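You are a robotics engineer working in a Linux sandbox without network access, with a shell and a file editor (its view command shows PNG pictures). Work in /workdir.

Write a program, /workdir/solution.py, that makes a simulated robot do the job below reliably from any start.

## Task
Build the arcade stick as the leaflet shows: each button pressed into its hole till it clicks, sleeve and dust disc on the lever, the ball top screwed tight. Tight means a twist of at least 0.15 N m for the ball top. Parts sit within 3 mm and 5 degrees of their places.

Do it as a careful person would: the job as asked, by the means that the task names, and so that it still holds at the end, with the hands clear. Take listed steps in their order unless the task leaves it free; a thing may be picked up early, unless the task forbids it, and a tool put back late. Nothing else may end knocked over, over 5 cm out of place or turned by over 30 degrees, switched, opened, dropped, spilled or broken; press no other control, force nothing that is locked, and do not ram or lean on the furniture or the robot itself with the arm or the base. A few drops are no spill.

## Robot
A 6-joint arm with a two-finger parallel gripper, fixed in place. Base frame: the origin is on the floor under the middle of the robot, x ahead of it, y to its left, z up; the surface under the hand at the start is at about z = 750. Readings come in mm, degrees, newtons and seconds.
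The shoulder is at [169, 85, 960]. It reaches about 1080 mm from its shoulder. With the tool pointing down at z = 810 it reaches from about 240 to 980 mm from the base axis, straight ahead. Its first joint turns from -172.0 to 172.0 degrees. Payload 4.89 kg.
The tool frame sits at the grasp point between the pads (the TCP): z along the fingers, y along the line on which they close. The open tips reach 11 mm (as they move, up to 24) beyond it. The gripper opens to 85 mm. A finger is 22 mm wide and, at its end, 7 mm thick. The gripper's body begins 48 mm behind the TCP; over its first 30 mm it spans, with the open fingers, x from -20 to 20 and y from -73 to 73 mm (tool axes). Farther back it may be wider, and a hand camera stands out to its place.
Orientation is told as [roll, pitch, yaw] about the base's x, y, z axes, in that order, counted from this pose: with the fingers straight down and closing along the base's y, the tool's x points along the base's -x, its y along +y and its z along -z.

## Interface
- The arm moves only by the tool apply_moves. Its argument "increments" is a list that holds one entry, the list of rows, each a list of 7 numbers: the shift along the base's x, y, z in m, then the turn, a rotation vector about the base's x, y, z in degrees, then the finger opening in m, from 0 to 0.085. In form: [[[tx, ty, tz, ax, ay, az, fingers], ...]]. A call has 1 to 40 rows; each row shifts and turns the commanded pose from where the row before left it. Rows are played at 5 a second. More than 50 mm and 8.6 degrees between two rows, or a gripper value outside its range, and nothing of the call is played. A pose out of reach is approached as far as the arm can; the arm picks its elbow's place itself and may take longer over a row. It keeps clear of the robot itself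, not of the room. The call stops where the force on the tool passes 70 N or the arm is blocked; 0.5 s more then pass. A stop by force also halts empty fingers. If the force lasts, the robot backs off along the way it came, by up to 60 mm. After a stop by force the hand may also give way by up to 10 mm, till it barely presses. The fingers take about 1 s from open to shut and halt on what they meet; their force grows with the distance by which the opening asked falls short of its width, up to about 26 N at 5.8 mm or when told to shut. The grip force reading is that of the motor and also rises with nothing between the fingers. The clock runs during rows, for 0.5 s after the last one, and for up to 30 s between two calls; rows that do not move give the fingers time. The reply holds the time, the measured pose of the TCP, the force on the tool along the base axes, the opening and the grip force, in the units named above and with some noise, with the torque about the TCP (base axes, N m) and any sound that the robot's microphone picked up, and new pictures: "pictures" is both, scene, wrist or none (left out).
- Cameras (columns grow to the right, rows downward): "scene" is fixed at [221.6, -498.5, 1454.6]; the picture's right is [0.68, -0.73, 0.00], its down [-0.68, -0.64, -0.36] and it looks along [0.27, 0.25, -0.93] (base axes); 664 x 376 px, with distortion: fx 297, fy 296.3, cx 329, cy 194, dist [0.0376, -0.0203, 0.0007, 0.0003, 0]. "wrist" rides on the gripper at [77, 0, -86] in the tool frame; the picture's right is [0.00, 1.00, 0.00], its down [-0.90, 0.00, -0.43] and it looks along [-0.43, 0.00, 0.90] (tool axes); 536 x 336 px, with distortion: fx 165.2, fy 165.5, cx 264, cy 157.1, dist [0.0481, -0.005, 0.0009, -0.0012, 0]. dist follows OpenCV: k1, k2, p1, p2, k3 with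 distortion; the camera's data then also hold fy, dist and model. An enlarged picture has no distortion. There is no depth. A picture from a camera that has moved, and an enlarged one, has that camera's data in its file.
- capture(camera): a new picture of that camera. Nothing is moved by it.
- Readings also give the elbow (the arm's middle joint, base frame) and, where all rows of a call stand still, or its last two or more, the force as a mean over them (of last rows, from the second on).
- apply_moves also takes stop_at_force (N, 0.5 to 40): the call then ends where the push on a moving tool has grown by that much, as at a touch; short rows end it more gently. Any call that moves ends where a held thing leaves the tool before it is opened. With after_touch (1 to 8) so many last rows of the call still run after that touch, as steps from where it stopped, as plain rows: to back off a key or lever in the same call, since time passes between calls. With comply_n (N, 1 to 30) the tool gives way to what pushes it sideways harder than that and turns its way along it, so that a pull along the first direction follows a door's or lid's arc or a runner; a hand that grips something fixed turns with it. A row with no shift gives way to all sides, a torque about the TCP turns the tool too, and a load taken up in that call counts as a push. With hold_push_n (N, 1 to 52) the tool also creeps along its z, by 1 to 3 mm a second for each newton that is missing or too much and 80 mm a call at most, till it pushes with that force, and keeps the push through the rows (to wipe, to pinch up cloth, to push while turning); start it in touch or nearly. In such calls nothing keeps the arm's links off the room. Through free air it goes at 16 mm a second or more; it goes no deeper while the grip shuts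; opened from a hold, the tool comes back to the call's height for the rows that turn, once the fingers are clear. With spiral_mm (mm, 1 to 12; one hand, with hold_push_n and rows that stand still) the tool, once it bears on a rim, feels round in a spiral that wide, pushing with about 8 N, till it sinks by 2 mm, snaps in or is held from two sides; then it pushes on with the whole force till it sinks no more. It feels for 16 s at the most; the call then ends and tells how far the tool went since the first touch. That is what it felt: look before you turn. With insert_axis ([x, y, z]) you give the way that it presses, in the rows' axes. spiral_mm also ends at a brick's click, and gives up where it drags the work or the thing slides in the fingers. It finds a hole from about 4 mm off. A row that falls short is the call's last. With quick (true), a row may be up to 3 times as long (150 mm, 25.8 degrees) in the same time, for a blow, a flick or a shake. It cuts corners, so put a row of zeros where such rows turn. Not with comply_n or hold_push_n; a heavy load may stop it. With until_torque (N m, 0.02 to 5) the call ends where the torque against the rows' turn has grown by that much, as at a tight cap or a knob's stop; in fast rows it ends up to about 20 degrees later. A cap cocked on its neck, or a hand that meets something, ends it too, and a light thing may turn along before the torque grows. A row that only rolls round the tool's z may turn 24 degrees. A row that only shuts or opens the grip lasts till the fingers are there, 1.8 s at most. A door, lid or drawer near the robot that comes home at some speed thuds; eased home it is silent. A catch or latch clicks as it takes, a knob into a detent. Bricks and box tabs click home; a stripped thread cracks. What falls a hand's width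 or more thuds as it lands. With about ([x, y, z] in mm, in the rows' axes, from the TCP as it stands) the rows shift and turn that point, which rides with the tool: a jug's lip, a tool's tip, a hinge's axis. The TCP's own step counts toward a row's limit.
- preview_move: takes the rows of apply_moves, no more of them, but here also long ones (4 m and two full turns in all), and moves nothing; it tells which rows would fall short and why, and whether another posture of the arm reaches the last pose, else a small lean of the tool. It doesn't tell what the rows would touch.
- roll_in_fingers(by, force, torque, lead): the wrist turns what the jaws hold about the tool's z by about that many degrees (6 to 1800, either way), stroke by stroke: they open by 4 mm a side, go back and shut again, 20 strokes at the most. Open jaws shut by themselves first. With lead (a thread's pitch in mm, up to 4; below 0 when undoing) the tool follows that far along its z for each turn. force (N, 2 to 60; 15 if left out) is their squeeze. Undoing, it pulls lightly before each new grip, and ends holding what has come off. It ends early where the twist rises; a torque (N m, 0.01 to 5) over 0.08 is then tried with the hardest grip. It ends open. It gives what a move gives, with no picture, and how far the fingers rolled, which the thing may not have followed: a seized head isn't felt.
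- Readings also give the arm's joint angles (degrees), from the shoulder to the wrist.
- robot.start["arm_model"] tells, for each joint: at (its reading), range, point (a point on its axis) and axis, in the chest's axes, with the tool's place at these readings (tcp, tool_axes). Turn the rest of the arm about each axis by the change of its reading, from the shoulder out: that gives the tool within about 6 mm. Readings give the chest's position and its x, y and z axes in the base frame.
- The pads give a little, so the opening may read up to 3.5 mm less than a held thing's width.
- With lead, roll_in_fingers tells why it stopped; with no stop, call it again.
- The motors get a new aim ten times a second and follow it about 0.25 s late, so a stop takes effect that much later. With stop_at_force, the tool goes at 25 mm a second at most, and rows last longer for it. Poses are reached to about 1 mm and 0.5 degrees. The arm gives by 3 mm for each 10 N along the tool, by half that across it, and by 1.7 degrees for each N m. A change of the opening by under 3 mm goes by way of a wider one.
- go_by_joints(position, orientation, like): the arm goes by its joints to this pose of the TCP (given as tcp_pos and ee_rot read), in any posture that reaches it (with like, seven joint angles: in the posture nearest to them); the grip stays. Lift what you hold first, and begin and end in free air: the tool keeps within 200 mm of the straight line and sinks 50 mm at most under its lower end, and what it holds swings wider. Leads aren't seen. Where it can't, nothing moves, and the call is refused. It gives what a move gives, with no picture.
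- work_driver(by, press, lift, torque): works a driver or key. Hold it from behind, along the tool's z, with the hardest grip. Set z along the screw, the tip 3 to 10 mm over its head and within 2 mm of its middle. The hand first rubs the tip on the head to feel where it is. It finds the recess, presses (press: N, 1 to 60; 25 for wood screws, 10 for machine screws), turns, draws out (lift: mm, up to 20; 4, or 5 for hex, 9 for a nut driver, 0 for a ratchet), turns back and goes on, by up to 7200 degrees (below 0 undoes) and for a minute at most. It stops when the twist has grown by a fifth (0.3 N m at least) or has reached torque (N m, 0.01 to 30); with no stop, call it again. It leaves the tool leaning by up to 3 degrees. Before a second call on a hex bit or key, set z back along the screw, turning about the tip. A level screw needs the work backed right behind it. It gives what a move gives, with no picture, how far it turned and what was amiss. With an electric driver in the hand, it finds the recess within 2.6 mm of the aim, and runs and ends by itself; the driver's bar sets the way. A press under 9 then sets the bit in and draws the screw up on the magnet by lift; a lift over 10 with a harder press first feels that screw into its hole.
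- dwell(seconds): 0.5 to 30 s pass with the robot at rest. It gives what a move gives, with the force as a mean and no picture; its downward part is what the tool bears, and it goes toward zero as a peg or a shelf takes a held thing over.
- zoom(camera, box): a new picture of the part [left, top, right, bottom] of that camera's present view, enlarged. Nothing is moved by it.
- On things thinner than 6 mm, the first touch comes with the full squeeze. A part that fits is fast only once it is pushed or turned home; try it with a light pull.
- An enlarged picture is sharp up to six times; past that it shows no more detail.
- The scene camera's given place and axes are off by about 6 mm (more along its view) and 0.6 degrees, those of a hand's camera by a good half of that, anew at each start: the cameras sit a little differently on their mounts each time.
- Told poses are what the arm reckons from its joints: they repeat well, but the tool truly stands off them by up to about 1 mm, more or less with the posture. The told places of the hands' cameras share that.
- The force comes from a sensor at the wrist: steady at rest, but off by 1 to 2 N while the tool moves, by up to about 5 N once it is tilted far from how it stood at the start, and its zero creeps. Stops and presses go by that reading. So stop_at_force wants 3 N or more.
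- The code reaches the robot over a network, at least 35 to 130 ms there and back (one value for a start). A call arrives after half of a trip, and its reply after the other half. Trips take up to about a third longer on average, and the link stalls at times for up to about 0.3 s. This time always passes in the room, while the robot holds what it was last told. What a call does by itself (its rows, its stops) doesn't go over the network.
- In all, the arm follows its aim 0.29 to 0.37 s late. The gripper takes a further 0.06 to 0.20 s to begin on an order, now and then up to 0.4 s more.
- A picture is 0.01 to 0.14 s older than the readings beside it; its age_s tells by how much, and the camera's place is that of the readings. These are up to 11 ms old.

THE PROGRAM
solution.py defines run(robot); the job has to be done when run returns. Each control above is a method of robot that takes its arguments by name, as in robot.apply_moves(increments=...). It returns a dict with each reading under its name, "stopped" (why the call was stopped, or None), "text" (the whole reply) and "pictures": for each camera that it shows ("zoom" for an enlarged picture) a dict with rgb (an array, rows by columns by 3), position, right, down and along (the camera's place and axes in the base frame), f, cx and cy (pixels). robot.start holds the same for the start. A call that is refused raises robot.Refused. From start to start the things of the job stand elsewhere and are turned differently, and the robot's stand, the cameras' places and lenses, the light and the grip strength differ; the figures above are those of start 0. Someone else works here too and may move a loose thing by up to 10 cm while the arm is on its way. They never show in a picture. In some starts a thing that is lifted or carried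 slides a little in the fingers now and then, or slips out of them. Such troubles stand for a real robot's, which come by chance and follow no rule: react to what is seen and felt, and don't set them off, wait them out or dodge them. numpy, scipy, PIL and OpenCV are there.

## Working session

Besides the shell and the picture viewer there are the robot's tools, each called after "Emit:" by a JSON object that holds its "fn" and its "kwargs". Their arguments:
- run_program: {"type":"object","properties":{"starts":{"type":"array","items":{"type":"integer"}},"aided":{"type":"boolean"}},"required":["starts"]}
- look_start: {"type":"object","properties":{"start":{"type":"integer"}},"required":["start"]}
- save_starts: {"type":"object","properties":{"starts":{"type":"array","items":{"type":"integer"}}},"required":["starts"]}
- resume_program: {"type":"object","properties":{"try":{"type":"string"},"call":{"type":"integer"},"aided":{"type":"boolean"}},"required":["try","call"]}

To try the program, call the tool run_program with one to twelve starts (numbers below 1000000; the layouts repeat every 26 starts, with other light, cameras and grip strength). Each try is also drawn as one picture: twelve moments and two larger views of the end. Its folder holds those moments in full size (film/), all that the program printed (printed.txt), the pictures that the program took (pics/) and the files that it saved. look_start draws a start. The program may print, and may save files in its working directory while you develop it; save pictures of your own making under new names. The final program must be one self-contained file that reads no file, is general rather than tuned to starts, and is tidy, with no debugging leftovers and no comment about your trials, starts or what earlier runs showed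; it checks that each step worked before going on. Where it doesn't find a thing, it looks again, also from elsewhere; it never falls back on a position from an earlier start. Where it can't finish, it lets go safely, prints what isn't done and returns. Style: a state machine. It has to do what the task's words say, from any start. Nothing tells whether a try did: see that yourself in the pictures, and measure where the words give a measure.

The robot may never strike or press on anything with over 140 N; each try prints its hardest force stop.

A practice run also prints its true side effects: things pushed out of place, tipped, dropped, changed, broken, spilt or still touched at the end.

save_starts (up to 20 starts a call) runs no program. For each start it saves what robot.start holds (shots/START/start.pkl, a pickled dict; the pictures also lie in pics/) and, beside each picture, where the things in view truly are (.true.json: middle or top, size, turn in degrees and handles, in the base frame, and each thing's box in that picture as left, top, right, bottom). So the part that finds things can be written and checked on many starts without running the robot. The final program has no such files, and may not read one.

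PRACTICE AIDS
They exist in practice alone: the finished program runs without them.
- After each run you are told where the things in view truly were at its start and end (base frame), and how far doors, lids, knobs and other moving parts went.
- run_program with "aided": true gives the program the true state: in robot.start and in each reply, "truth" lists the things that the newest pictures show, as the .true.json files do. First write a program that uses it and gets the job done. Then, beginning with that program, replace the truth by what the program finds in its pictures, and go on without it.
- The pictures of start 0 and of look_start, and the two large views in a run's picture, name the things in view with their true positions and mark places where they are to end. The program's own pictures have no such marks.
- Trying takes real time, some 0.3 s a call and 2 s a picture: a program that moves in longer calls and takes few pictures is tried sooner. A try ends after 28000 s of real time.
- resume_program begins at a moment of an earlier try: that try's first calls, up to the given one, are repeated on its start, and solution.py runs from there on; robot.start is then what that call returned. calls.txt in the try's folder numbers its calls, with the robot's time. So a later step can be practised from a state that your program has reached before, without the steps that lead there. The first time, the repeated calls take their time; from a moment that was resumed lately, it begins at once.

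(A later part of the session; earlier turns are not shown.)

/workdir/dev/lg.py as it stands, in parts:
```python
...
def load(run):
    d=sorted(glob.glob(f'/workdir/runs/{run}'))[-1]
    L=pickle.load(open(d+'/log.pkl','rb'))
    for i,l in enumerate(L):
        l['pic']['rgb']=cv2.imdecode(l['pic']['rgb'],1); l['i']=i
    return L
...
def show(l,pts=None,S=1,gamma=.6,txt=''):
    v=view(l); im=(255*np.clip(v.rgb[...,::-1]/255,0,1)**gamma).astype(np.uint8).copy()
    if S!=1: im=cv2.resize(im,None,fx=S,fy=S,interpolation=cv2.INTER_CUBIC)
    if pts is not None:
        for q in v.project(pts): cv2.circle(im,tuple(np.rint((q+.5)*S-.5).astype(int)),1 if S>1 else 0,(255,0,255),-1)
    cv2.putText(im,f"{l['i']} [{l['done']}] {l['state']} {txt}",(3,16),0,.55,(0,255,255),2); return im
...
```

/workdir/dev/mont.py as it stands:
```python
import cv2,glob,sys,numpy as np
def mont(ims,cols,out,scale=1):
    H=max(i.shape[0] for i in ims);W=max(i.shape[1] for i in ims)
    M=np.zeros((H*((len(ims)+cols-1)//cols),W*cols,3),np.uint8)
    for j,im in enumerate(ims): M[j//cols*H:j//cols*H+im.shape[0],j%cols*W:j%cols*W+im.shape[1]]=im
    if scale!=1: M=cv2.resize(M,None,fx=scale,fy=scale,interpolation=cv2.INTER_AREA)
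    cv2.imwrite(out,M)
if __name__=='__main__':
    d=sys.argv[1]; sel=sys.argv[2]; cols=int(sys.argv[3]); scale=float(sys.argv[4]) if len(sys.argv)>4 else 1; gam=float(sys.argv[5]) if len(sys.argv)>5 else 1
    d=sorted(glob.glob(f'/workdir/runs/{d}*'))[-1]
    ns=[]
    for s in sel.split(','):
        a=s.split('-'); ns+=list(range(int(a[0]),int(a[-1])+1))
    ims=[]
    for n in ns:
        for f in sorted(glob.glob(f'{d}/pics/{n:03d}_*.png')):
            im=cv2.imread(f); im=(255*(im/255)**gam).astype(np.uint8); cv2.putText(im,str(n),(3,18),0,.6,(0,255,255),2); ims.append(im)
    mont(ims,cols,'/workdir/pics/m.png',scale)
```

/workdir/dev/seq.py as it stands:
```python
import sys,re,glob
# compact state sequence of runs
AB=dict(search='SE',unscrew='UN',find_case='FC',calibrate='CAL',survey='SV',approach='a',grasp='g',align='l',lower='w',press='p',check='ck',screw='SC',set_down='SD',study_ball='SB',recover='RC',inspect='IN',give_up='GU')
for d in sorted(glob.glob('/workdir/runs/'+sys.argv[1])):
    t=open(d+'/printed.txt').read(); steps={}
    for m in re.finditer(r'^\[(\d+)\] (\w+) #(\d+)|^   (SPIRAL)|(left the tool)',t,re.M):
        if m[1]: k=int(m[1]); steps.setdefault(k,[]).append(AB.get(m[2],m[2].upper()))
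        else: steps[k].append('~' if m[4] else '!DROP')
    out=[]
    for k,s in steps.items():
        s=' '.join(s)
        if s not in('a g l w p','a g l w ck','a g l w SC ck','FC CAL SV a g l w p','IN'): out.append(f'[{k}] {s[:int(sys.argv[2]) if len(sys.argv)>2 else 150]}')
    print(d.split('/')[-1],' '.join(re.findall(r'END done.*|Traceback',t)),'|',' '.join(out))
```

Emit:
{"fn": "run_program", "kwargs": {"starts": [58,61,62,64,65,66,67,69,71,72,77,79]}}

```text
start 58: the program ran to its end; ended at 838 s after 385 calls; force stops 0; side effects: none; picture: runs/023_start58/film.png
truly, at the start (base frame, mm): arcade stick case middle [433.0, 527.0, 792.0], turned -44.0 degrees; lever sleeve middle [624.0, 652.0, 762.0], turned -84.0 degrees; dust disc middle [644.0, 589.0, 764.0], turned -45.0 degrees; blue arcade button middle [587.0, 558.0, 766.0], turned -139.0 degrees; red arcade button middle [261.0, 691.0, 766.0], turned -3.0 degrees; yellow arcade button middle [373.0, 712.0, 766.0], turned -172.0 degrees; green arcade button middle [441.0, 795.0, 766.0], turned 62.0 degrees; red arcade button middle [513.0, 661.0, 766.0], turned -177.0 degrees; yellow arcade button middle [585.0, 678.0, 766.0], turned -21.0 degrees; green arcade button middle [314.0, 641.0, 766.0], turned -112.0 degrees; blue arcade button middle [454.0, 706.0, 766.0], turned -157.0 degrees; small white button middle [519.0, 739.0, 764.0], turned 20.0 degrees; small white button middle [341.0, 779.0, 764.0], turned -124.0 degrees; ball top middle [669.0, 502.0, 767.0], turned 43.0 degrees
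truly, at the end (base frame, mm): arcade stick case middle [433.0, 527.0, 792.0], turned -43.0 degrees; dust disc middle [374.0, 576.0, 801.0], turned -46.0 degrees; blue arcade button middle [428.0, 545.0, 792.0], turned 179.0 degrees; red arcade button middle [402.0, 517.0, 792.0], turned -117.0 degrees; yellow arcade button middle [489.0, 504.0, 792.0], turned -140.0 degrees; green arcade button middle [462.0, 477.0, 792.0], turned -4.0 degrees; red arcade button middle [462.0, 529.0, 792.0], turned 133.0 degrees; yellow arcade button middle [436.0, 502.0, 792.0], turned 35.0 degrees; green arcade button middle [510.0, 475.0, 792.0], turned -109.0 degrees; blue arcade button middle [484.0, 447.0, 792.0], turned -156.0 degrees; small white button middle [488.0, 557.0, 793.0], turned 20.0 degrees; small white button middle [515.0, 532.0, 793.0], turned -113.0 degrees; ball top middle [375.0, 576.0, 842.0], turned 51.0 degrees; round cell middle [619.0, 436.0, 764.0], turned -45.0 degrees; thumb nut middle [563.0, 392.0, 756.0], turned -45.0 degrees; round cell middle [645.0, 463.0, 764.0], turned 135.0 degrees

start 61: the program ran to its end; ended at 1003 s after 463 calls; force stops 0; side effects: none; picture: runs/023_start61/film.png
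truly, at the start (base frame, mm): arcade stick case middle [215.0, -544.0, 792.0], turned 90.0 degrees; lever sleeve middle [594.0, -692.0, 762.0], turned 39.0 degrees; dust disc middle [165.0, -785.0, 764.0], turned -179.0 degrees; blue arcade button middle [337.0, -574.0, 766.0], turned -119.0 degrees; red arcade button middle [343.0, -450.0, 766.0], turned -2.0 degrees; yellow arcade button middle [494.0, -654.0, 766.0], turned -123.0 degrees; green arcade button middle [299.0, -708.0, 766.0], turned -75.0 degrees; red arcade button middle [184.0, -717.0, 766.0], turned -41.0 degrees; yellow arcade button middle [392.0, -621.0, 766.0], turned -82.0 degrees; green arcade button middle [383.0, -791.0, 766.0], turned -68.0 degrees; blue arcade button middle [416.0, -700.0, 766.0], turned 89.0 degrees; small white button middle [311.0, -787.0, 764.0], turned 90.0 degrees; small white button middle [438.0, -785.0, 764.0], turned 16.0 degrees; ball top middle [258.0, -772.0, 767.0], turned 20.0 degrees; fume fan leaflet middle [-100.0, -929.0, 883.0], turned 180.0 degrees; filter frame middle [-100.0, -765.0, 756.0], turned 175.0 degrees
truly, at the end (base frame, mm): arcade stick case middle [215.0, -544.0, 792.0], turned 90.0 degrees; lever sleeve middle [219.0, -620.0, 812.0], turned 23.0 degrees; dust disc middle [219.0, -620.0, 801.0], turned -178.0 degrees; blue arcade button middle [238.0, -452.0, 792.0], turned -87.0 degrees; red arcade button middle [193.0, -524.0, 792.0], turned 16.0 degrees; yellow arcade button middle [193.0, -488.0, 792.0], turned 166.0 degrees; green arcade button middle [200.0, -452.0, 792.0], turned -75.0 degrees; red arcade button middle [243.0, -560.0, 792.0], turned 6.0 degrees; yellow arcade button middle [231.0, -524.0, 792.0],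 turned -82.0 degrees; green arcade button middle [231.0, -488.0, 792.0], turned -63.0 degrees; blue arcade button middle [205.0, -560.0, 792.0], turned 87.0 degrees; small white button middle [155.0, -524.0, 793.0], turned 92.0 degrees; small white button middle [155.0, -488.0, 793.0], turned 17.0 degrees; ball top middle [219.0, -620.0, 842.0], turned 1.0 degrees; thumb nut middle [79.0, -575.0, 756.0], turned 180.0 degrees; thumb nut middle [79.0, -525.0, 756.0], turned 180.0 degrees

start 62: the program ran to its end; ended at 851 s after 393 calls; force stops 0; side effects: none; picture: runs/023_start62/film.png
truly, at the start (base frame, mm): arcade stick case middle [566.0, -286.0, 792.0], turned -136.0 degrees; lever sleeve middle [788.0, -357.0, 762.0], turned -138.0 degrees; dust disc middle [666.0, -509.0, 764.0], turned -146.0 degrees; blue arcade button middle [738.0, -111.0, 766.0], turned -42.0 degrees; red arcade button middle [818.0, -259.0, 766.0], turned -130.0 degrees; yellow arcade button middle [839.0, -321.0, 766.0], turned -126.0 degrees; green arcade button middle [720.0, -338.0, 766.0], turned -30.0 degrees; red arcade button middle [623.0, -420.0, 766.0], turned -15.0 degrees; yellow arcade button middle [764.0, -219.0, 766.0], turned -146.0 degrees; green arcade button middle [705.0, -182.0, 766.0], turned 127.0 degrees; blue arcade button middle [773.0, -311.0, 766.0], turned 132.0 degrees; small white button middle [746.0, -410.0, 764.0], turned 162.0 degrees; small white button middle [809.0, -171.0, 764.0], turned 5.0 degrees; ball top middle [685.0, -394.0, 767.0], turned -60.0 degrees; thumb nut middle [427.0, -386.0, 756.0], turned -135.0 degrees; thumb nut middle [462.0, -422.0, 756.0], turned -135.0 degrees
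truly, at the end (base frame, mm): arcade stick case middle [566.0, -286.0, 792.0], turned -136.0 degrees; dust disc middle [617.0, -230.0, 801.0], turned -146.0 degrees; blue arcade button middle [484.0, -334.0, 792.0], turned -112.0 degrees; red arcade button middle [558.0, -255.0, 792.0], turned 180.0 degrees; yellow arcade button middle [540.0, -288.0, 792.0], turned -96.0 degrees; green arcade button middle [511.0, -361.0, 792.0], turned -32.0 degrees; red arcade button middle [567.0, -316.0, 792.0], turned -16.0 degrees; yellow arcade button middle [541.0, -341.0, 792.0], turned -122.0 degrees; green arcade button middle [515.0, -314.0, 792.0], turned 128.0 degrees; blue arcade button middle [584.0, -282.0, 792.0], turned 72.0 degrees; small white button middle [594.0, -343.0, 793.0], turned 160.0 degrees; small white button middle [568.0, -368.0, 793.0], turned 6.0 degrees; ball top middle [617.0, -230.0, 842.0], turned -77.0 degrees; thumb nut middle [462.0, -422.0, 756.0], turned -135.0 degrees; round cell middle [507.0, -477.0, 764.0], turned -135.0 degrees; thumb nut middle [427.0, -386.0, 756.0], turned -135.0 degrees

start 64: the program ran to its end; ended at 895 s after 422 calls; force stops 0; side effects: none; picture: runs/023_start64/film.png
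truly, at the start (base frame, mm): arcade stick case middle [501.0, 440.0, 792.0], turned 6.0 degrees; lever sleeve middle [745.0, 587.0, 762.0], turned 148.0 degrees; dust disc middle [776.0, 309.0, 764.0], turned -89.0 degrees; blue arcade button middle [692.0, 389.0, 766.0], turned -90.0 degrees; red arcade button middle [681.0, 537.0, 766.0], turned -174.0 degrees; yellow arcade button middle [747.0, 729.0, 766.0], turned -95.0 degrees; green arcade button middle [630.0, 622.0, 766.0], turned 90.0 degrees; red arcade button middle [692.0, 309.0, 766.0], turned 50.0 degrees; yellow arcade button middle [700.0, 469.0, 766.0], turned 99.0 degrees; green arcade button middle [766.0, 446.0, 766.0], turned -19.0 degrees; blue arcade button middle [620.0, 687.0, 766.0], turned 103.0 degrees; small white button middle [561.0, 609.0, 764.0], turned 23.0 degrees; small white button middle [771.0, 641.0, 764.0], turned 16.0 degrees; ball top middle [777.0, 252.0, 772.0], turned -89.0 degrees; thumb nut middle [525.0, 229.0, 756.0], turned -90.0 degrees; thumb nut middle [525.0, 179.0, 756.0], turned -90.0 degrees
truly, at the end (base frame, mm): arcade stick case middle [501.0, 439.0, 792.0], turned 6.0 degrees; dust disc middle [425.0, 428.0, 801.0], turned -105.0 degrees; blue arcade button middle [484.0, 448.0, 792.0], turned -88.0 degrees; red arcade button middle [519.0, 463.0, 792.0], turned -171.0 degrees; yellow arcade button middle [523.0, 426.0, 792.0], turned -146.0 degrees; green arcade button middle [591.0, 464.0, 792.0], turned 90.0 degrees; red arcade button middle [488.0, 410.0, 792.0], turned 89.0 degrees; yellow arcade button middle [554.0, 467.0, 792.0], turned 37.0 degrees; green arcade button middle [558.0, 429.0, 792.0], turned -110.0 degrees; blue arcade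 button middle [595.0, 426.0, 792.0], turned 94.0 degrees; small white button middle [515.0, 501.0, 793.0], turned 20.0 degrees; small white button middle [551.0, 505.0, 793.0], turned 14.0 degrees; ball top middle [426.0, 428.0, 842.0], turned -93.0 degrees; thumb nut middle [525.0, 229.0, 756.0], turned -90.0 degrees; thumb nut middle [575.0, 229.0, 756.0], turned -90.0 degrees; round cell middle [646.0, 221.0, 764.0], turned -90.0 degrees

start 65: the program ran to its end; ended at 981 s after 465 calls; force stops 0; side effects: none; picture: runs/023_start65/film.png
truly, at the start (base frame, mm): arcade stick case middle [500.0, 620.0, 792.0], turned 70.0 degrees; lever sleeve middle [419.0, 422.0, 762.0], turned -114.0 degrees; dust disc middle [722.0, 411.0, 764.0], turned -90.0 degrees; blue arcade button middle [652.0, 452.0, 766.0], turned -86.0 degrees; red arcade button middle [643.0, 832.0, 766.0], turned -174.0 degrees; yellow arcade button middle [695.0, 734.0, 766.0], turned 101.0 degrees; green arcade button middle [659.0, 569.0, 766.0], turned 21.0 degrees; red arcade button middle [659.0, 395.0, 766.0], turned 58.0 degrees; yellow arcade button middle [696.0, 507.0, 766.0], turned 79.0 degrees; green arcade button middle [729.0, 621.0, 766.0], turned -170.0 degrees; blue arcade button middle [671.0, 626.0, 766.0], turned 168.0 degrees; small white button middle [729.0, 564.0, 764.0], turned -160.0 degrees; small white button middle [536.0, 379.0, 764.0], turned -97.0 degrees; ball top middle [730.0, 309.0, 767.0], turned 3.0 degrees; thumb nut middle [475.0, 329.0, 756.0], turned -90.0 degrees
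truly, at the end (base frame, mm): arcade stick case middle [500.0, 620.0, 792.0], turned 70.0 degrees; dust disc middle [478.0, 547.0, 801.0], turned -90.0 degrees; blue arcade button middle [553.0, 698.0, 792.0], turned -114.0 degrees; red arcade button middle [521.0, 595.0, 792.0], turned -124.0 degrees; yellow arcade button middle [522.0, 633.0, 792.0], turned 81.0 degrees; green arcade button middle [517.0, 711.0, 792.0], turned 20.0 degrees; red arcade button middle [486.0, 646.0, 792.0], turned 58.0 degrees; yellow arcade button middle [498.0, 680.0, 792.0], turned 76.0 degrees; green arcade button middle [534.0, 667.0, 792.0], turned -78.0 degrees; blue arcade button middle [485.0, 608.0, 792.0], turned -159.0 degrees; small white button middle [462.0, 693.0, 793.0], turned -129.0 degrees; small white button middle [450.0, 659.0, 793.0], turned -96.0 degrees; ball top middle [478.0, 547.0, 842.0], turned -6.0 degrees; arcade stick leaflet middle [883.0, 593.0, 883.0], turned -92.0 degrees; lever parts holder middle [722.0, 400.0, 757.0], turned -90.0 degrees; round cell middle [596.0, 321.0, 764.0], turned -90.0 degrees

start 66: the program ran to its end; ended at 1097 s after 493 calls; force stops 0; side effects: none; picture: runs/023_start66/film.png
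truly, at the start (base frame, mm): arcade stick case middle [588.0, 107.0, 792.0], turned -86.0 degrees; lever sleeve middle [785.0, 221.0, 762.0], turned 159.0 degrees; dust disc middle [823.0, 12.0, 764.0], turned -88.0 degrees; blue arcade button middle [736.0, 57.0, 766.0], turned -90.0 degrees; red arcade button middle [752.0, 293.0, 766.0], turned -28.0 degrees; yellow arcade button middle [815.0, 175.0, 766.0], turned -171.0 degrees; green arcade button middle [833.0, 370.0, 766.0], turned 147.0 degrees; red arcade button middle [751.0, 1.0, 766.0], turned 118.0 degrees; yellow arcade button middle [710.0, 213.0, 766.0], turned 84.0 degrees; green arcade button middle [650.0, 333.0, 766.0], turned 88.0 degrees; blue arcade button middle [842.0, 241.0, 766.0], turned 127.0 degrees; small white button middle [663.0, 270.0, 764.0], turned -79.0 degrees; small white button middle [742.0, 106.0, 764.0], turned -111.0 degrees; ball top middle [853.0, -98.0, 766.0], turned -26.0 degrees; thumb nut middle [575.0, -71.0, 756.0], turned -90.0 degrees; thumb nut middle [625.0, -71.0, 756.0], turned -90.0 degrees
truly, at the end (base frame, mm): arcade stick case middle [588.0, 107.0, 792.0], turned -85.0 degrees; lever sleeve middle [577.0, 182.0, 812.0], turned 164.0 degrees; dust disc middle [577.0, 183.0, 801.0], turned -87.0 degrees; blue arcade button middle [596.0, 124.0, 792.0], turned -131.0 degrees; red arcade button middle [611.0, 89.0, 792.0], turned -32.0 degrees; yellow arcade button middle [573.0, 86.0, 792.0], turned -170.0 degrees; green arcade button middle [576.0, 50.0, 792.0], turned 44.0 degrees; red arcade button middle [559.0, 121.0, 792.0], turned 101.0 degrees; yellow arcade button middle [614.0, 53.0, 792.0], turned 124.0 degrees; green arcade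 button middle [610.0, 17.0, 792.0], turned 36.0 degrees; blue arcade button middle [572.0, 13.0, 792.0], turned 126.0 degrees; small white button middle [649.0, 92.0, 793.0], turned -81.0 degrees; small white button middle [652.0, 56.0, 793.0], turned -85.0 degrees; ball top middle [578.0, 182.0, 842.0], turned -10.0 degrees; thumb nut middle [625.0, -71.0, 756.0], turned -90.0 degrees; thumb nut middle [575.0, -71.0, 756.0], turned -90.0 degrees

start 67: the program ran to its end; ended at 1292 s after 613 calls; force stops 0; side effects: none; picture: runs/023_start67/film.png
truly, at the start (base frame, mm): arcade stick case middle [617.0, 41.0, 792.0], turned -5.0 degrees; lever sleeve middle [827.0, -98.0, 762.0], turned 127.0 degrees; dust disc middle [885.0, -24.0, 764.0], turned -95.0 degrees; blue arcade button middle [824.0, 298.0, 766.0], turned -162.0 degrees; red arcade button middle [764.0, 304.0, 766.0], turned 143.0 degrees; yellow arcade button middle [829.0, 388.0, 766.0], turned -1.0 degrees; green arcade button middle [883.0, 304.0, 766.0], turned -170.0 degrees; red arcade button middle [811.0, 134.0, 766.0], turned -65.0 degrees; yellow arcade button middle [694.0, 239.0, 766.0], turned 87.0 degrees; green arcade button middle [853.0, 239.0, 766.0], turned 105.0 degrees; blue arcade button middle [669.0, 179.0, 766.0], turned 157.0 degrees; small white button middle [864.0, 139.0, 764.0], turned -174.0 degrees; small white button middle [811.0, 62.0, 764.0], turned -10.0 degrees; ball top middle [796.0, -2.0, 767.0], turned -4.0 degrees; fume fan base middle [652.0, -300.0, 787.0], turned -90.0 degrees; thumb nut middle [625.0, -171.0, 756.0], turned -90.0 degrees
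truly, at the end (base frame, mm): arcade stick case middle [562.0, 84.0, 792.0], turned -4.0 degrees; lever sleeve middle [486.0, 85.0, 812.0], turned 133.0 degrees; dust disc middle [486.0, 85.0, 801.0], turned -93.0 degrees; blue arcade button middle [547.0, 95.0, 792.0], turned -164.0 degrees; red arcade button middle [545.0, 57.0, 792.0], turned 7.0 degrees; yellow arcade button middle [581.0, 67.0, 792.0], turned -5.0 degrees; green arcade button middle [655.0, 93.0, 792.0], turned -170.0 degrees; red arcade button middle [584.0, 105.0, 792.0], turned -69.0 degrees; yellow arcade button middle [620.0, 102.0, 792.0], turned 26.0 degrees; green arcade button middle [617.0, 64.0, 792.0], turned 111.0 degrees; blue arcade button middle [653.0, 55.0, 792.0], turned 147.0 degrees; small white button middle [586.0, 143.0, 793.0], turned -178.0 degrees; small white button middle [622.0, 140.0, 793.0], turned -6.0 degrees; ball top middle [486.0, 85.0, 842.0], turned 60.0 degrees; thumb nut middle [625.0, -121.0, 756.0], turned -90.0 degrees; thumb nut middle [675.0, -121.0, 756.0], turned -90.0 degrees

start 69: the program ran to its end; ended at 862 s after 401 calls; force stops 0; side effects: none; picture: runs/023_start69/film.png
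truly, at the start (base frame, mm): arcade stick case middle [495.0, 408.0, 792.0], turned -96.0 degrees; lever sleeve middle [645.0, 475.0, 762.0], turned -154.0 degrees; dust disc middle [723.0, 317.0, 764.0], turned -86.0 degrees; blue arcade button middle [653.0, 352.0, 766.0], turned -85.0 degrees; red arcade button middle [628.0, 536.0, 766.0], turned 19.0 degrees; yellow arcade button middle [722.0, 585.0, 766.0], turned -16.0 degrees; green arcade button middle [460.0, 609.0, 766.0], turned -86.0 degrees; red arcade button middle [648.0, 294.0, 766.0], turned 62.0 degrees; yellow arcade button middle [620.0, 416.0, 766.0], turned 96.0 degrees; green arcade button middle [653.0, 608.0, 766.0], turned 167.0 degrees; blue arcade button middle [691.0, 412.0, 766.0], turned 0.0 degrees; small white button middle [642.0, 735.0, 764.0], turned 58.0 degrees; small white button middle [716.0, 463.0, 764.0], turned -96.0 degrees; ball top middle [744.0, 528.0, 767.0], turned 144.0 degrees; thumb nut middle [475.0, 229.0, 756.0], turned -90.0 degrees
truly, at the end (base frame, mm): arcade stick case middle [495.0, 408.0, 792.0], turned -95.0 degrees; dust disc middle [498.0, 484.0, 801.0], turned 88.0 degrees; blue arcade button middle [463.0, 319.0, 792.0], turned -86.0 degrees; red arcade button middle [515.0, 386.0, 792.0], turned 13.0 degrees; yellow arcade button middle [477.0, 390.0, 792.0], turned 12.0 degrees; green arcade button middle [474.0, 354.0, 792.0], turned -139.0 degrees; red arcade button middle [468.0, 427.0, 792.0], turned 46.0 degrees; yellow arcade button middle [511.0, 350.0, 792.0], turned 102.0 degrees; green arcade button middle [501.0, 315.0, 792.0], turned 170.0 degrees; blue arcade button middle [506.0, 423.0, 792.0], turned 62.0 degrees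; small white button middle [549.0, 347.0, 793.0], turned 56.0 degrees; small white button middle [553.0, 382.0, 793.0], turned -95.0 degrees; ball top middle [498.0, 484.0, 842.0], turned 123.0 degrees; thumb nut middle [525.0, 229.0, 756.0], turned -90.0 degrees; thumb nut middle [475.0, 229.0, 756.0], turned -90.0 degrees; round cell middle [596.0, 221.0, 764.0], turned -90.0 degrees

start 71: the program ran to its end; ended at 1014 s after 487 calls; force stops 0; side effects: none; picture: runs/023_start71/film.png
truly, at the start (base frame, mm): arcade stick case middle [422.0, 293.0, 792.0], turned 22.0 degrees; lever sleeve middle [725.0, 337.0, 762.0], turned 112.0 degrees; dust disc middle [722.0, 211.0, 764.0], turned -90.0 degrees; blue arcade button middle [658.0, 259.0, 766.0], turned -80.0 degrees; red arcade button middle [632.0, 386.0, 766.0], turned 40.0 degrees; yellow arcade button middle [613.0, 577.0, 766.0], turned 179.0 degrees; green arcade button middle [729.0, 523.0, 766.0], turned 121.0 degrees; red arcade button middle [643.0, 199.0, 766.0], turned 35.0 degrees; yellow arcade button middle [608.0, 312.0, 766.0], turned 96.0 degrees; green arcade button middle [619.0, 449.0, 766.0], turned 166.0 degrees; blue arcade button middle [676.0, 645.0, 766.0], turned 6.0 degrees; small white button middle [692.0, 443.0, 764.0], turned -84.0 degrees; small white button middle [678.0, 307.0, 764.0], turned -85.0 degrees; ball top middle [708.0, 100.0, 766.0], turned 86.0 degrees; thumb nut middle [475.0, 129.0, 756.0], turned -90.0 degrees; thumb nut middle [525.0, 129.0, 756.0], turned -90.0 degrees
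truly, at the end (base frame, mm): arcade stick case middle [422.0, 293.0, 792.0], turned 22.0 degrees; dust disc middle [352.0, 260.0, 801.0], turned -89.0 degrees; blue arcade button middle [403.0, 296.0, 792.0], turned -68.0 degrees; red arcade button middle [417.0, 261.0, 792.0], turned 95.0 degrees; yellow arcade button middle [446.0, 285.0, 792.0], turned 155.0 degrees; green arcade button middle [480.0, 299.0, 792.0], turned 100.0 degrees; red arcade button middle [432.0, 320.0, 792.0], turned 27.0 degrees; yellow arcade button middle [465.0, 334.0, 792.0], turned 55.0 degrees; green arcade button middle [501.0, 341.0, 792.0], turned 163.0 degrees; blue arcade button middle [516.0, 306.0, 792.0], turned 21.0 degrees; small white button middle [418.0, 356.0, 793.0], turned -87.0 degrees; small white button middle [451.0, 369.0, 793.0], turned -88.0 degrees; ball top middle [353.0, 261.0, 842.0], turned -132.0 degrees; thumb nut middle [475.0, 129.0, 756.0], turned -90.0 degrees; thumb nut middle [525.0, 129.0, 756.0], turned -90.0 degrees; round cell middle [596.0, 121.0, 764.0], turned -90.0 degrees

start 72: the program ran to its end; ended at 1158 s after 515 calls; force stops 0; side effects: none; picture: runs/023_start72/film.png
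truly, at the start (base frame, mm): arcade stick case middle [533.0, -346.0, 792.0], turned 52.0 degrees; lever sleeve middle [611.0, -463.0, 762.0], turned -176.0 degrees; dust disc middle [672.0, -583.0, 764.0], turned -134.0 degrees; blue arcade button middle [642.0, -431.0, 766.0], turned -126.0 degrees; red arcade button middle [799.0, -298.0, 766.0], turned 125.0 degrees; yellow arcade button middle [848.0, -243.0, 766.0], turned 38.0 degrees; green arcade button middle [682.0, -475.0, 766.0], turned -129.0 degrees; red arcade button middle [610.0, -532.0, 766.0], turned 14.0 degrees; yellow arcade button middle [625.0, -188.0, 766.0], turned -30.0 degrees; green arcade button middle [834.0, -338.0, 766.0], turned 129.0 degrees; blue arcade button middle [739.0, -393.0, 766.0], turned 130.0 degrees; small white button middle [881.0, -314.0, 764.0], turned 31.0 degrees; small white button middle [770.0, -482.0, 764.0], turned 104.0 degrees; ball top middle [590.0, -657.0, 766.0], turned 149.0 degrees
truly, at the end (base frame, mm): arcade stick case middle [533.0, -346.0, 792.0], turned 52.0 degrees; dust disc middle [489.0, -409.0, 801.0], turned -134.0 degrees; blue arcade button middle [515.0, -352.0, 792.0], turned -166.0 degrees; red arcade button middle [545.0, -376.0, 792.0], turned 78.0 degrees; yellow arcade button middle [558.0, -340.0, 792.0], turned -5.0 degrees; green arcade button middle [578.0, -264.0, 792.0], turned -129.0 degrees; red arcade button middle [528.0, -317.0, 792.0], turned 14.0 degrees; yellow arcade button middle [550.0, -288.0, 792.0], turned -59.0 degrees; green arcade button middle [580.0, -312.0, 792.0], turned 157.0 degrees; blue arcade button middle [608.0, -288.0, 792.0], turned 131.0 degrees; small white button middle [520.0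, -265.0, 793.0], turned 63.0 degrees; small white button middle [498.0, -293.0, 793.0], turned 114.0 degrees; ball top middle [490.0, -408.0, 842.0], turned 38.0 degrees; thumb nut middle [462.0, -492.0, 756.0], turned -135.0 degrees; thumb nut middle [427.0, -457.0, 756.0], turned -135.0 degrees; round cell middle [507.0, -548.0, 764.0], turned -135.0 degrees

start 77: the program ran to its end; ended at 900 s after 436 calls; force stops 0; side effects: none; picture: runs/023_start77/film.png
truly, at the start (base frame, mm): arcade stick case middle [588.0, 418.0, 792.0], turned -88.0 degrees; lever sleeve middle [745.0, 502.0, 762.0], turned 77.0 degrees; dust disc middle [773.0, 314.0, 764.0], turned -87.0 degrees; blue arcade button middle [710.0, 376.0, 766.0], turned -97.0 degrees; red arcade button middle [684.0, 598.0, 766.0], turned -79.0 degrees; yellow arcade button middle [774.0, 573.0, 766.0], turned 158.0 degrees; green arcade button middle [710.0, 450.0, 766.0], turned 33.0 degrees; red arcade button middle [770.0, 427.0, 766.0], turned 113.0 degrees; yellow arcade button middle [710.0, 322.0, 766.0], turned 171.0 degrees; green arcade button middle [506.0, 592.0, 766.0], turned -44.0 degrees; blue arcade button middle [609.0, 644.0, 766.0], turned 136.0 degrees; small white button middle [579.0, 713.0, 764.0], turned -159.0 degrees; small white button middle [748.0, 696.0, 764.0], turned -133.0 degrees; ball top middle [764.0, 219.0, 767.0], turned 175.0 degrees; rubber spacer middle [575.0, -77.0, 754.0], turned -90.0 degrees; rubber spacer middle [525.0, -77.0, 754.0], turned -90.0 degrees
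truly, at the end (base frame, mm): arcade stick case middle [588.0, 418.0, 792.0], turned -88.0 degrees; dust disc middle [580.0, 494.0, 801.0], turned -86.0 degrees; blue arcade button middle [569.0, 325.0, 792.0], turned -95.0 degrees; red arcade button middle [611.0, 399.0, 792.0], turned -76.0 degrees; yellow arcade button middle [573.0, 397.0, 792.0], turned -148.0 degrees; green arcade button middle [607.0, 327.0, 792.0], turned 24.0 degrees; red arcade button middle [559.0, 433.0, 792.0], turned 58.0 degrees; yellow arcade button middle [612.0, 363.0, 792.0], turned -149.0 degrees; green arcade button middle [574.0, 361.0, 792.0], turned -104.0 degrees; blue arcade button middle [597.0, 434.0, 792.0], turned -176.0 degrees; small white button middle [650.0, 365.0, 793.0], turned 142.0 degrees; small white button middle [649.0, 401.0, 793.0], turned -133.0 degrees; ball top middle [580.0, 494.0, 842.0], turned 176.0 degrees; round cell middle [646.0, 221.0, 764.0], turned -90.0 degrees; thumb nut middle [575.0, 229.0, 756.0], turned -90.0 degrees; lever parts holder middle [774.0, 303.0, 757.0], turned -87.0 degrees

start 79: the program ran to its end; ended at 1009 s after 465 calls; force stops 0; side effects: none; picture: runs/023_start79/film.png
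truly, at the start (base frame, mm): arcade stick case middle [335.0, -473.0, 792.0], turned -87.0 degrees; lever sleeve middle [343.0, -726.0, 762.0], turned -114.0 degrees; dust disc middle [261.0, -772.0, 764.0], turned 180.0 degrees; blue arcade button middle [315.0, -650.0, 766.0], turned -174.0 degrees; red arcade button middle [675.0, -722.0, 766.0], turned -60.0 degrees; yellow arcade button middle [546.0, -774.0, 766.0], turned 13.0 degrees; green arcade button middle [483.0, -687.0, 766.0], turned 131.0 degrees; red arcade button middle [274.0, -706.0, 766.0], turned 13.0 degrees; yellow arcade button middle [397.0, -655.0, 766.0], turned 2.0 degrees; green arcade button middle [441.0, -775.0, 766.0], turned 22.0 degrees; blue arcade button middle [606.0, -663.0, 766.0], turned 71.0 degrees; small white button middle [474.0, -499.0, 764.0], turned -76.0 degrees; small white button middle [399.0, -718.0, 764.0], turned 52.0 degrees; ball top middle [151.0, -755.0, 766.0], turned 47.0 degrees; cell cover middle [-155.0, -675.0, 762.0], turned 180.0 degrees; speed knob middle [-77.0, -665.0, 757.0], turned 180.0 degrees
truly, at the end (base frame, mm): arcade stick case middle [335.0, -472.0, 792.0], turned -87.0 degrees; dust disc middle [327.0, -397.0, 801.0], turned -179.0 degrees; blue arcade button middle [344.0, -456.0, 792.0], turned -172.0 degrees; red arcade button middle [306.0, -458.0, 792.0], turned -71.0 degrees; yellow arcade button middle [320.0, -493.0, 792.0], turned -47.0 degrees; green arcade button middle [355.0, -563.0, 792.0], turned 134.0 degrees; red arcade button middle [358.0, -491.0, 792.0], turned 52.0 degrees; yellow arcade button middle [360.0, -527.0, 792.0], turned -59.0 degrees; green arcade button middle [322.0, -529.0, 792.0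], turned 62.0 degrees; blue arcade button middle [317.0, -566.0, 792.0], turned 112.0 degrees; small white button middle [396.0, -489.0, 793.0], turned -77.0 degrees; small white button middle [398.0, -525.0, 793.0], turned 53.0 degrees; ball top middle [327.0, -397.0, 842.0], turned 142.0 degrees; thumb nut middle [179.0, -525.0, 756.0], turned 180.0 degrees; thumb nut middle [179.0, -575.0, 756.0], turned 180.0 degrees; round cell middle [171.0, -646.0, 764.0], turned -180.0 degrees
```

```bash
cd /workdir && python3 dev/seq.py '023*' 200; ls runs/023_start58; grep -h "torque asked\|Not " runs/023*/printed.txt | cut -c1-230
```

```text
023_start58 END done 13 calls 385 pics 76 t 838.0 | [12] a g SD SB a g l w SC ck
023_start61 END done 13 calls 463 pics 88 t 1003.0 | [7] a g !DROP RC ck SE a g SD SE a g SD a g l w p [12] a g SD SB a g l w SC ck
023_start62 END done 13 calls 393 pics 75 t 851.3 | [12] a g SD SB a g l w SC ck
023_start64 END done 13 calls 422 pics 75 t 895.1 | [8] a g l !DROP RC ck SE a g SD a a g l w p [11] a g l w ~ ck [12] a a g l w SC ck
023_start65 END done 13 calls 465 pics 90 t 980.6 | [12] a g a g a g SD SB a g SD SB a g l w SC ck
023_start66 END done 13 calls 493 pics 91 t 1097.2 | [8] a SE a g l w p [12] a a g a g a g a g SD SB a g SD SB a g SD SB a g l w SC ck
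023_start67 END done 13 calls 613 pics 125 t 1292.0 | [0] FC CAL FC CAL SV a g l w p [2] a g RC !DROP RC ck SE a g l w p [6] a SE a g l w p [7] a g SD !DROP RC ck SE a g SD a g l w p [11] a g l w ~ ck [12] a g SD !DROP RC ck SE a g SD SB a g SD SB a g l w SC ck
023_start69 END done 13 calls 401 pics 80 t 862.0 | [11] a g !DROP RC ck SE a g l w ck [12] a g SD SB a g l w SC ck
023_start71 END done 13 calls 487 pics 89 t 1013.6 | [6] a g l l w p [7] a SE a g l w p [12] a a g a g a g SD SB a g SD SB a g l w SC ck
023_start72 END done 13 calls 515 pics 99 t 1158.0 | [0] FC CAL SV a SE a g l w p [12] a a g SD SB a g l w ~ l w ~ SD SB a g SD SB a g l w SC ck
023_start77 END done 13 calls 436 pics 83 t 900.0 | [0] FC CAL SV a SE a g l w p [2] a g l l w p [9] a g l l w p [12] a g SD SB a g l w SC ck
023_start79 END done 13 calls 465 pics 84 t 1009.2 | [10] a g l w ~ ck [12] a a g a g a g a g SD SB a g SD SB a g l w SC ck
calls.txt
film
film.png
log.pkl
pics
printed.txt
solution.py
   #378 roll p=[374.7 576.3 857.8] w=50.7 F=[ 0.2 -0.6 -1.1] the twist at the wrist rose to the torque asked for 
   #456 roll p=[ 218.5 -619.6  857.8] w=51.2 F=[ 1.3 -0.2  1. ] the twist at the wrist rose to the torque asked for 
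   #386 roll p=[ 617.5 -229.7  854.8] w=50.4 F=[-0.1 -0.3 -0.6] the twist at the wrist rose to the torque asked for 
   #415 roll p=[425.6 427.7 858.8] w=50.6 F=[-0.3 -0.1  0.8] the twist at the wrist rose to the torque asked for 
   #458 roll p=[478.4 547.2 857.8] w=50.4 F=[0.3 0.5 0.4] the twist at the wrist rose to the torque asked for 
   #486 roll p=[577.8 182.4 857.7] w=51.1 F=[ 0.4  0.2 -1. ] the twist at the wrist rose to the torque asked for 
   #606 roll p=[486.5  85.1 856.4] w=50.9 F=[-1.1 -1.7  0. ] the twist at the wrist rose to the torque asked for 
   #394 roll p=[497.8 483.8 855.4] w=50.0 F=[ 0.  -0.4  0.5] the twist at the wrist rose to the torque asked for 
   #480 roll p=[352.2 260.5 856.5] w=51.1 F=[-0.1 -1.3 -0.2] the twist at the wrist rose to the torque asked for 
   #508 roll p=[ 489.1 -408.5  856.9] w=50.7 F=[-0.2  0.   0.5] the twist at the wrist rose to the torque asked for 
   #429 roll p=[580.3 492.7 857.3] w=50.4 F=[ 0.2 -0.7 -0.2] the twist at the wrist rose to the torque asked for 
   #458 roll p=[ 326.7 -396.7  856.8] w=50.4 F=[0.3 0.  0.1] the twist at the wrist rose to the torque asked for 
```

```bash
cd /workdir && for s in 65 66 71 79; do echo == $s; awk '/^\[12\]/{f=1} f' runs/023_start$s/printed.txt | cut -c1-150 | awk '/study_ball/{exit} {print}' | grep -v "^\[12\] grasp"; done
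```

```text
== 65
[12] approach #345 t=618 pic=72
      measure ball[730.9 310.1 766.1]t0b0s0.90
    grasp(c1.5 yaw-30lean-0 [ 0.   0.  13.8] w35)
   #359 appl p=[731.1 310.7 796.5] w=46.4 F=[0.5 0.3 1.1] row 6: TOUCH 
[12] approach #360 t=642 pic=73
      measure ball[731.3 310.4 766. ]t0b0s0.91
    grasp(c4.1 yaw24lean-0 [ 0.   0.  13.8] w35)
   #368 appl p=[731.4 310.2 796.7] w=46.4 F=[0.7 0.5 0.7] row 6: TOUCH 
[12] approach #369 t=659 pic=74
      measure ball[731.1 309.4 766.1]t0b0s0.81
    grasp(c4.4 yaw-90lean-0 [ 0.   0.  13.8] w35)
    hold [ 0.2  0.  14.1] up-lean -0 -0.0 w 34.4 
[12] set_down #379 t=682 pic=75
   #384 appl p=[570.3 387.7 780.1] w=34.4 F=[0.2 0.5 1.2] row 12: TOUCH 
    at [569.8 387.4 824.6] yaw-79lean0
== 66
[12] approach #334 t=620 pic=68
      measure ball[854.3 -97.7 766. ]t116b-81s0.91
[12] approach #338 t=628 pic=69
      measure ball[854.5 -98.2 766.1]t116b-80s0.77
    grasp(c45.7 yaw-87lean-0 [ 2.8  0.  13.8] w35)
   #348 appl p=[ 854.6 -100.8  796.4] w=46.5 F=[ 1.   0.2 -0.1] row 6: TOUCH 
[12] approach #349 t=649 pic=70
      measure ball[854.5 -97.7 766. ]t116b-81s0.84
    grasp(c52.7 yaw-50lean-0 [ 2.8  0.  13.8] w35)
   #357 appl p=[856.2 -99.8 796.5] w=46.5 F=[ 0.5 -0.6  0.4] row 6: TOUCH 
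[12] approach #358 t=667 pic=71
      measure ball[854.3 -97.7 766. ]t116b-80s0.72
    grasp(c58.4 yaw-111lean-0 [-6.5  0.  16.5] w35)
   #366 appl p=[856.8 -91.6 785.7] w=46.5 F=[-0.7  0.4  0. ] row 10: TOUCH 
[12] approach #367 t=686 pic=72
      measure ball[854.7 -96.7 766. ]t116b-80s0.74
    grasp(c69.3 yaw52lean-8 [-4.3  0.  14.2] w35)
    hold [-4.5  0.  14.1] up-lean -135 -50.0 w 34.3 
[12] set_down #377 t=711 pic=73
   #382 appl p=[743.  165.3 778.2] w=34.3 F=[ 1.1  0.8 -0.1] row 13: TOUCH 
    at [742.6 165.4 823. ] yaw71lean-50
== 71
[12] approach #348 t=623 pic=70
      measure ball[707.6 100.6 766.3]t113b-95s0.93
[12] approach #352 t=631 pic=71
      measure ball[707.2 100.8 766.4]t115b-93s0.60
    grasp(c44.6 yaw-95lean-0 [ 2.8  0.  13.8] w35)
   #360 appl p=[707.1  98.3 796.3] w=47.4 F=[ 0.2 -0.8  1.2] row 7: TOUCH 
[12] approach #361 t=647 pic=72
      measure ball[707.2 100.7 766.3]t113b-94s0.92
    grasp(c54.5 yaw-57lean-0 [ 2.8  0.  13.8] w35)
   #370 appl p=[709.1  97.9 796.5] w=47.4 F=[ 0.7 -0.7  0.3] row 6: TOUCH 
[12] approach #371 t=664 pic=73
      measure ball[707.1 101.8 766.2]t113b-94s0.73
    grasp(c54.1 yaw68lean-8 [ 6.5  0.  16.7] w35)
    hold [ 6.5  0.  16.7] up-lean -123 -50.0 w 34.4 
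[12] set_down #383 t=687 pic=74
   #388 appl p=[627.8 356.5 773.7] w=34.4 F=[ 0.7 -1.   0.3] row 11: TOUCH 
    at [627.4 356.2 819.1] yaw69lean-50
== 79
[12] approach #329 t=602 pic=64
      measure ball[ 150.  -755.8  765.8]t113b174s0.94
[12] approach #333 t=612 pic=65
      measure ball[ 150.3 -755.8  765.9]t115b174s0.69
    grasp(c44.9 yaw174lean-0 [ 2.8  0.  13.8] w35)
   #341 appl p=[ 147.5 -756.1  796.4] w=46.4 F=[0.  0.2 1.1] row 6: TOUCH 
[12] approach #342 t=630 pic=66
      measure ball[ 151.1 -755.6  765.7]t115b174s0.74
    grasp(c54.9 yaw-24lean-8 [ 6.5  0.  16.7] w35)
   #350 appl p=[ 159.3 -760.1  794.5] w=46.4 F=[ 0.8 -0.3  2. ] row 8: TOUCH 
[12] approach #351 t=651 pic=67
      measure ball[ 149.7 -755.9  765.8]t113b173s0.94
    grasp(c57.4 yaw-144lean-0 [ 2.8  0.  13.8] w35)
   #360 appl p=[ 148.  -757.3  796.5] w=46.4 F=[ 0.7 -0.2  2.7] row 7: TOUCH 
[12] approach #361 t=671 pic=68
      measure ball[ 149.8 -755.4  765.8]t113b173s0.91
    grasp(c63.0 yaw-169lean-0 [-6.5  0.  16.5] w35)
    hold [-6.6 -0.  16.4] up-lean 114 36.0 w 34.5 
[12] set_down #379 t=702 pic=69
   #384 appl p=[ 397.9 -672.3  777.4] w=34.5 F=[-1.  -1.7  1.6] row 11: TOUCH 
    at [ 398.  -672.1  822. ] yaw-120lean36
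```

```bash
cd /workdir && cat > /tmp/m1.py <<'EOF'
import sys; sys.path.insert(0,'/workdir/dev')
from lg import *
ims=[]
for s,ns in ((65,(72,73,74)),(66,(68,70,72)),(79,(64,66,68))):
    L=load(f'023_start{s}')
    ims+=[show(L[n],txt=str(s)) for n in ns]
mont(ims,3,'/workdir/pics/m.png',0.8)
EOF
python3 /tmp/m1.py
```

```text
(no output)
```

View /workdir/pics/m.png

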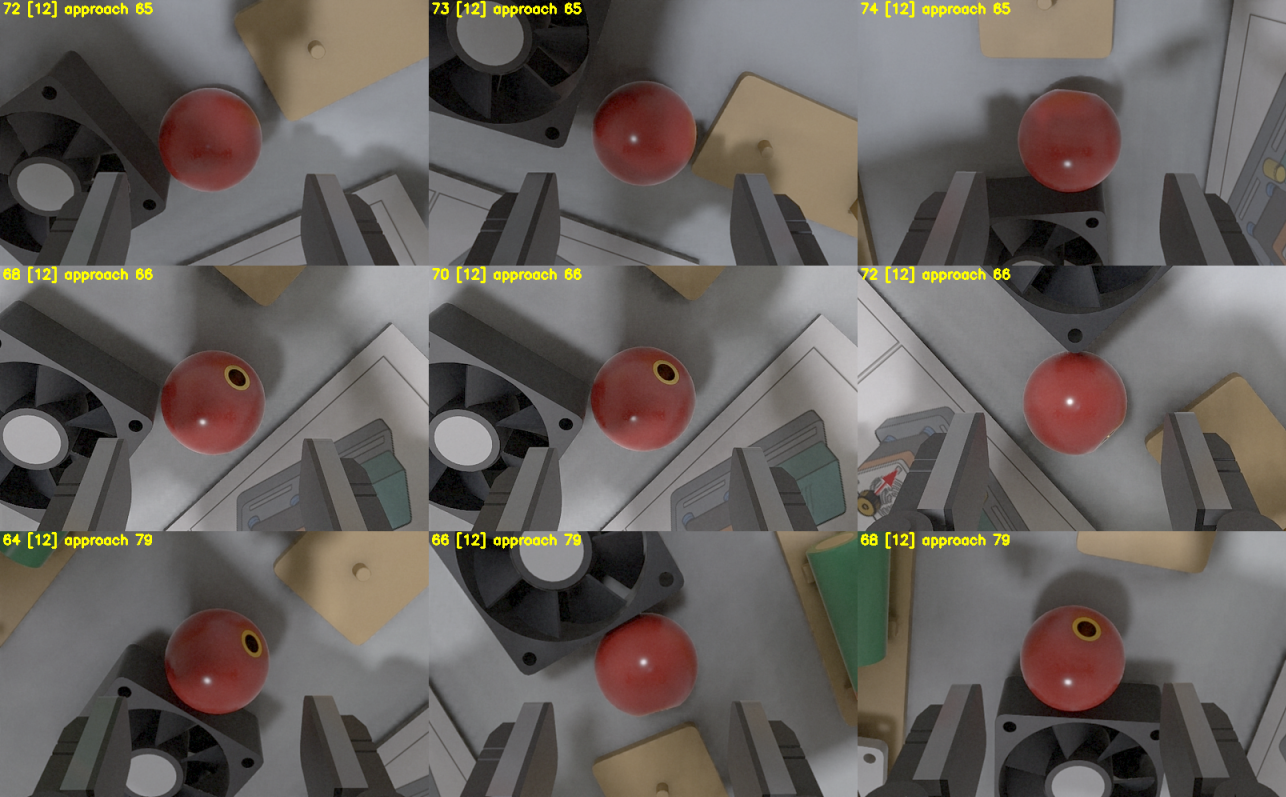

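```bash
cd /workdir && awk '/^\[2\]/{f=1} /^\[3\]/{f=0} f' runs/023_start67/printed.txt | cut -c1-170 | head -16; echo == 72; awk '/^\[12\]/{f=1} f' runs/023_start72/printed.txt | cut -c1-150 | head -64; echo; for s in 64 67; do awk '/^\[11\]/{f=1} /^\[12\]/{f=0} f' runs/023_start$s/printed.txt | cut -c1-150; done
```

```text
[2] approach #140 t=238 pic=51
      measure green[852.4 237.9 775.9]t0b0s0.83
    grasp(c0.0 yaw6lean-0 [ 0.  0. 15.] w33)
[2] grasp #144 t=246 pic=52
[2] recover #149 t=255 pic=52
   #150 appl p=[851.6 238.1 884.9] w=0.0 F=[-0.5 -0.5  0.5] row 1: the held thing left the tool 
[2] recover #150 t=256 pic=52
[2] check #153 t=261 pic=52
      fit_case d=[ 0.   0.3 -0.3  0.1] share=0.92
      fit_outline d=[-0.   0.3  0.2] share=0.45
[2] search #156 t=265 pic=54
      find_pose pic56 x2 green[785.5 226.8 755.6]t180b-90s0.62 -> green[786.5 227.7 756.1]t179b9s0.63
[2] approach #161 t=281 pic=57
      measure green[883.2 303.4 775.6]t0b0s0.84
    grasp(c0.4 yaw-0lean8 [ 1.3  0.  15.3] w33)
[2] grasp #165 t=301 pic=58
== 72
[12] approach #350 t=655 pic=72
      measure ball[ 589.  -655.9  766. ]t110b-133s0.76
[12] approach #354 t=663 pic=73
      measure ball[ 588.8 -656.2  765.9]t110b-133s0.82
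    grasp(c43.7 yaw-139lean-0 [ 2.8  0.  13.8] w35)
[12] grasp #360 t=676 pic=74
    hold [ 2.9 -0.  13.8] up-lean 110 36.0 w 33.6 
[12] set_down #364 t=685 pic=74
   #369 appl p=[ 679.6 -426.1  780.3] w=33.6 F=[-0.6 -1.1  1.4] row 12: TOUCH 
    at [ 679.7 -426.1  825.4] yaw-99lean36
[12] study_ball #371 t=702 pic=74
      measure ball[ 675.7 -424.5  766.1]t0b0s0.93
      measure ball[ 675.6 -424.7  765.8]t0b0s0.75
      measure ball[ 675.8 -424.4  766. ]t0b0s0.93
      measure ball[ 675.  -424.2  766.1]t0b0s0.90
      measure ball[ 675.  -424.7  766. ]t0b0s0.87
      measure ball[ 675.9 -425.3  766. ]t0b0s0.84
[12] approach #401 t=770 pic=80
      measure ball[ 675.4 -424.1  766. ]t0b0s0.67
    grasp(c0.0 yaw-42lean-0 [ 0.   0.  13.8] w35)
[12] grasp #406 t=782 pic=81
    hold [ 0.  -0.  14.1] up-lean 0 None w 33.9 
[12] align #410 t=791 pic=81
      fit_case d=[ 0.  -0.3 -0.2 -0.1] share=0.53
      find_held d=[-1.3  0.1  0.6] turn=0.0 share=1.00
    hold [-1.3  0.1 14.7] up-lean 0 None w 33.9 [yaw-42lean0, 0.00]
[12] lower #413 t=795 pic=83
   #415 appl p=[ 488.3 -407.9  864. ] w=33.9 F=[ 0.7 -0.2  1.9] row 7: TOUCH 
   SPIRAL ['e first touch: [1.5, 3.0, 0.0]']
   #416 appl p=[ 489.3 -404.9  863.7] w=33.9 F=[-2.9 -0.2  8.3] None 
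[12] align #417 t=817 pic=83
      fit_case d=[-0.1  0.  -0.2 -0. ] share=0.53
      find_held d=[ 0.1 -0.2 -0. ] turn=0.0 share=0.99
    hold [-1.1 -0.1 14.7] up-lean 0 None w 33.9 [yaw-42lean0, 0.00]
[12] lower #420 t=819 pic=85
   #430 appl p=[ 488.6 -408.   863.9] w=33.9 F=[ 0.1 -0.2  1.4] row 8: TOUCH 
   SPIRAL [' first touch: [3.1, 0.7, -0.1]']
   #431 appl p=[ 491.5 -407.4  863.8] w=33.9 F=[-0.4  2.6  7.5] None 
[12] set_down #432 t=852 pic=85
   #437 appl p=[ 675.  -441.   776.3] w=33.9 F=[0.  1.5 1.8] row 13: TOUCH 
    at [ 675.3 -441.1  821.5] yaw-112lean-50
[12] study_ball #439 t=869 pic=85
      measure ball[ 676.6 -431.3  765.7]t94b-153s0.93
[12] approach #444 t=881 pic=86
      measure ball[ 678.4 -430.3  765.5]t94b-153s0.98
    grasp(c8.6 yaw27lean36 [-0.8  0.  15.4] w35)
[12] grasp #449 t=896 pic=87
    hold [-1.4  0.  15.1] up-lean -58 -50.0 w 33.6 
[12] set_down #455 t=908 pic=87
   #459 appl p=[ 687.9 -411.8  775.6] w=33.6 F=[-2.8 -0.2  0.2] row 13: TOUCH 
    at [ 688.2 -412.   821.2] yaw27lean-50
[12] study_ball #461 t=924 pic=87
      measure ball[ 680.2 -414.9  765.6]t0b0s0.81
      measure ball[ 680.1 -414.2  765.6]t0b0s0.83
      measure ball[ 679.6 -414.3  765.7]t0b0s0.93
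      measure ball[ 678.6 -414.7  765.6]t0b0s0.87
      measure ball[ 679.  -415.1  765.6]t0b0s0.87
      measure ball[ 679.3 -415.1  765.7]t0b0s0.83
[12] approach #491 t=994 pic=93
      measure ball[ 678.9 -414.4  765.5]t0b0s0.72
    grasp(c0.0 yaw-42lean-0 [ 0.   0.  13.8] w35)
[12] grasp #496 t=1007 pic=94
    hold [ 0.  -0.  14.1] up-lean -0 None w 34.5 
[12] align #500 t=1016 pic=94

[11] approach #367 t=682 pic=63
      measure disc[776.3 309.3 764.3]t0b0s0.87
    grasp(c0.3 yaw36lean8 [ 1.3  0.  17.6] w38)
[11] grasp #371 t=691 pic=64
    hold [ 1.5  0.  17.8] up-lean 8 None w 37.8 
[11] align #375 t=700 pic=64
      fit_case d=[ 0.2 -0.3 -0.2 -0.1] share=0.74
      find_held d=[ 1.  -0.1 -0.4] turn=-0.1 share=0.95
    hold [ 2.5 -0.1 17.4] up-lean 8 None w 37.8 [yaw36lean8, 5.28]
[11] lower #378 t=705 pic=66
   #388 appl p=[426.4 428.4 843.6] w=37.8 F=[ 0.1 -0.5  1.4] row 12: TOUCH 
   SPIRAL ['rst touch: [-1.8, -0.1, -19.0]']
   #389 appl p=[424.5 428.5 824.5] w=37.8 F=[0.1 0.4 1.4] row 3: it sank and bears again, or is held from tw 
[11] check #391 t=730 pic=66
      fit_case d=[ 0.   0.2 -0.   0. ] share=0.78
      fit_outline d=[-0.6  0.2  0. ] share=0.85
[11] approach #462 t=877 pic=99
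      measure disc[884.4 -24.6 764.5]t0b0s0.85
    grasp(c0.4 yaw-18lean8 [ 1.3  0.  17.6] w38)
[11] grasp #466 t=885 pic=100
    hold [ 0.8 -0.  17.8] up-lean 8 None w 36.8 
[11] align #470 t=894 pic=100
      fit_case d=[ 0.3 -0.1 -0.5 -0.1] share=0.65
      find_held d=[ 0.3 -1.   0. ] turn=0.1 share=0.95
    hold [ 1.1 -1.  17.8] up-lean 8 None w 36.8 [yaw-18lean8, 5.58]
[11] lower #473 t=900 pic=102
   #483 appl p=[485.8  85.4 844.4] w=36.8 F=[-0.8 -1.2  0.6] row 11: TOUCH 
   SPIRAL ['irst touch: [-1.8, 1.2, -19.7]']
   #484 appl p=[483.8  86.3 824.4] w=36.8 F=[ 0.1 -1.7  0. ] row 3: it sank and bears again, or is held from tw 
[11] check #486 t=924 pic=102
      fit_case d=[ 0.  -0.2 -0.2 -0. ] share=0.67
      fit_outline d=[-0.4  0.4 -0.2] share=0.78
```

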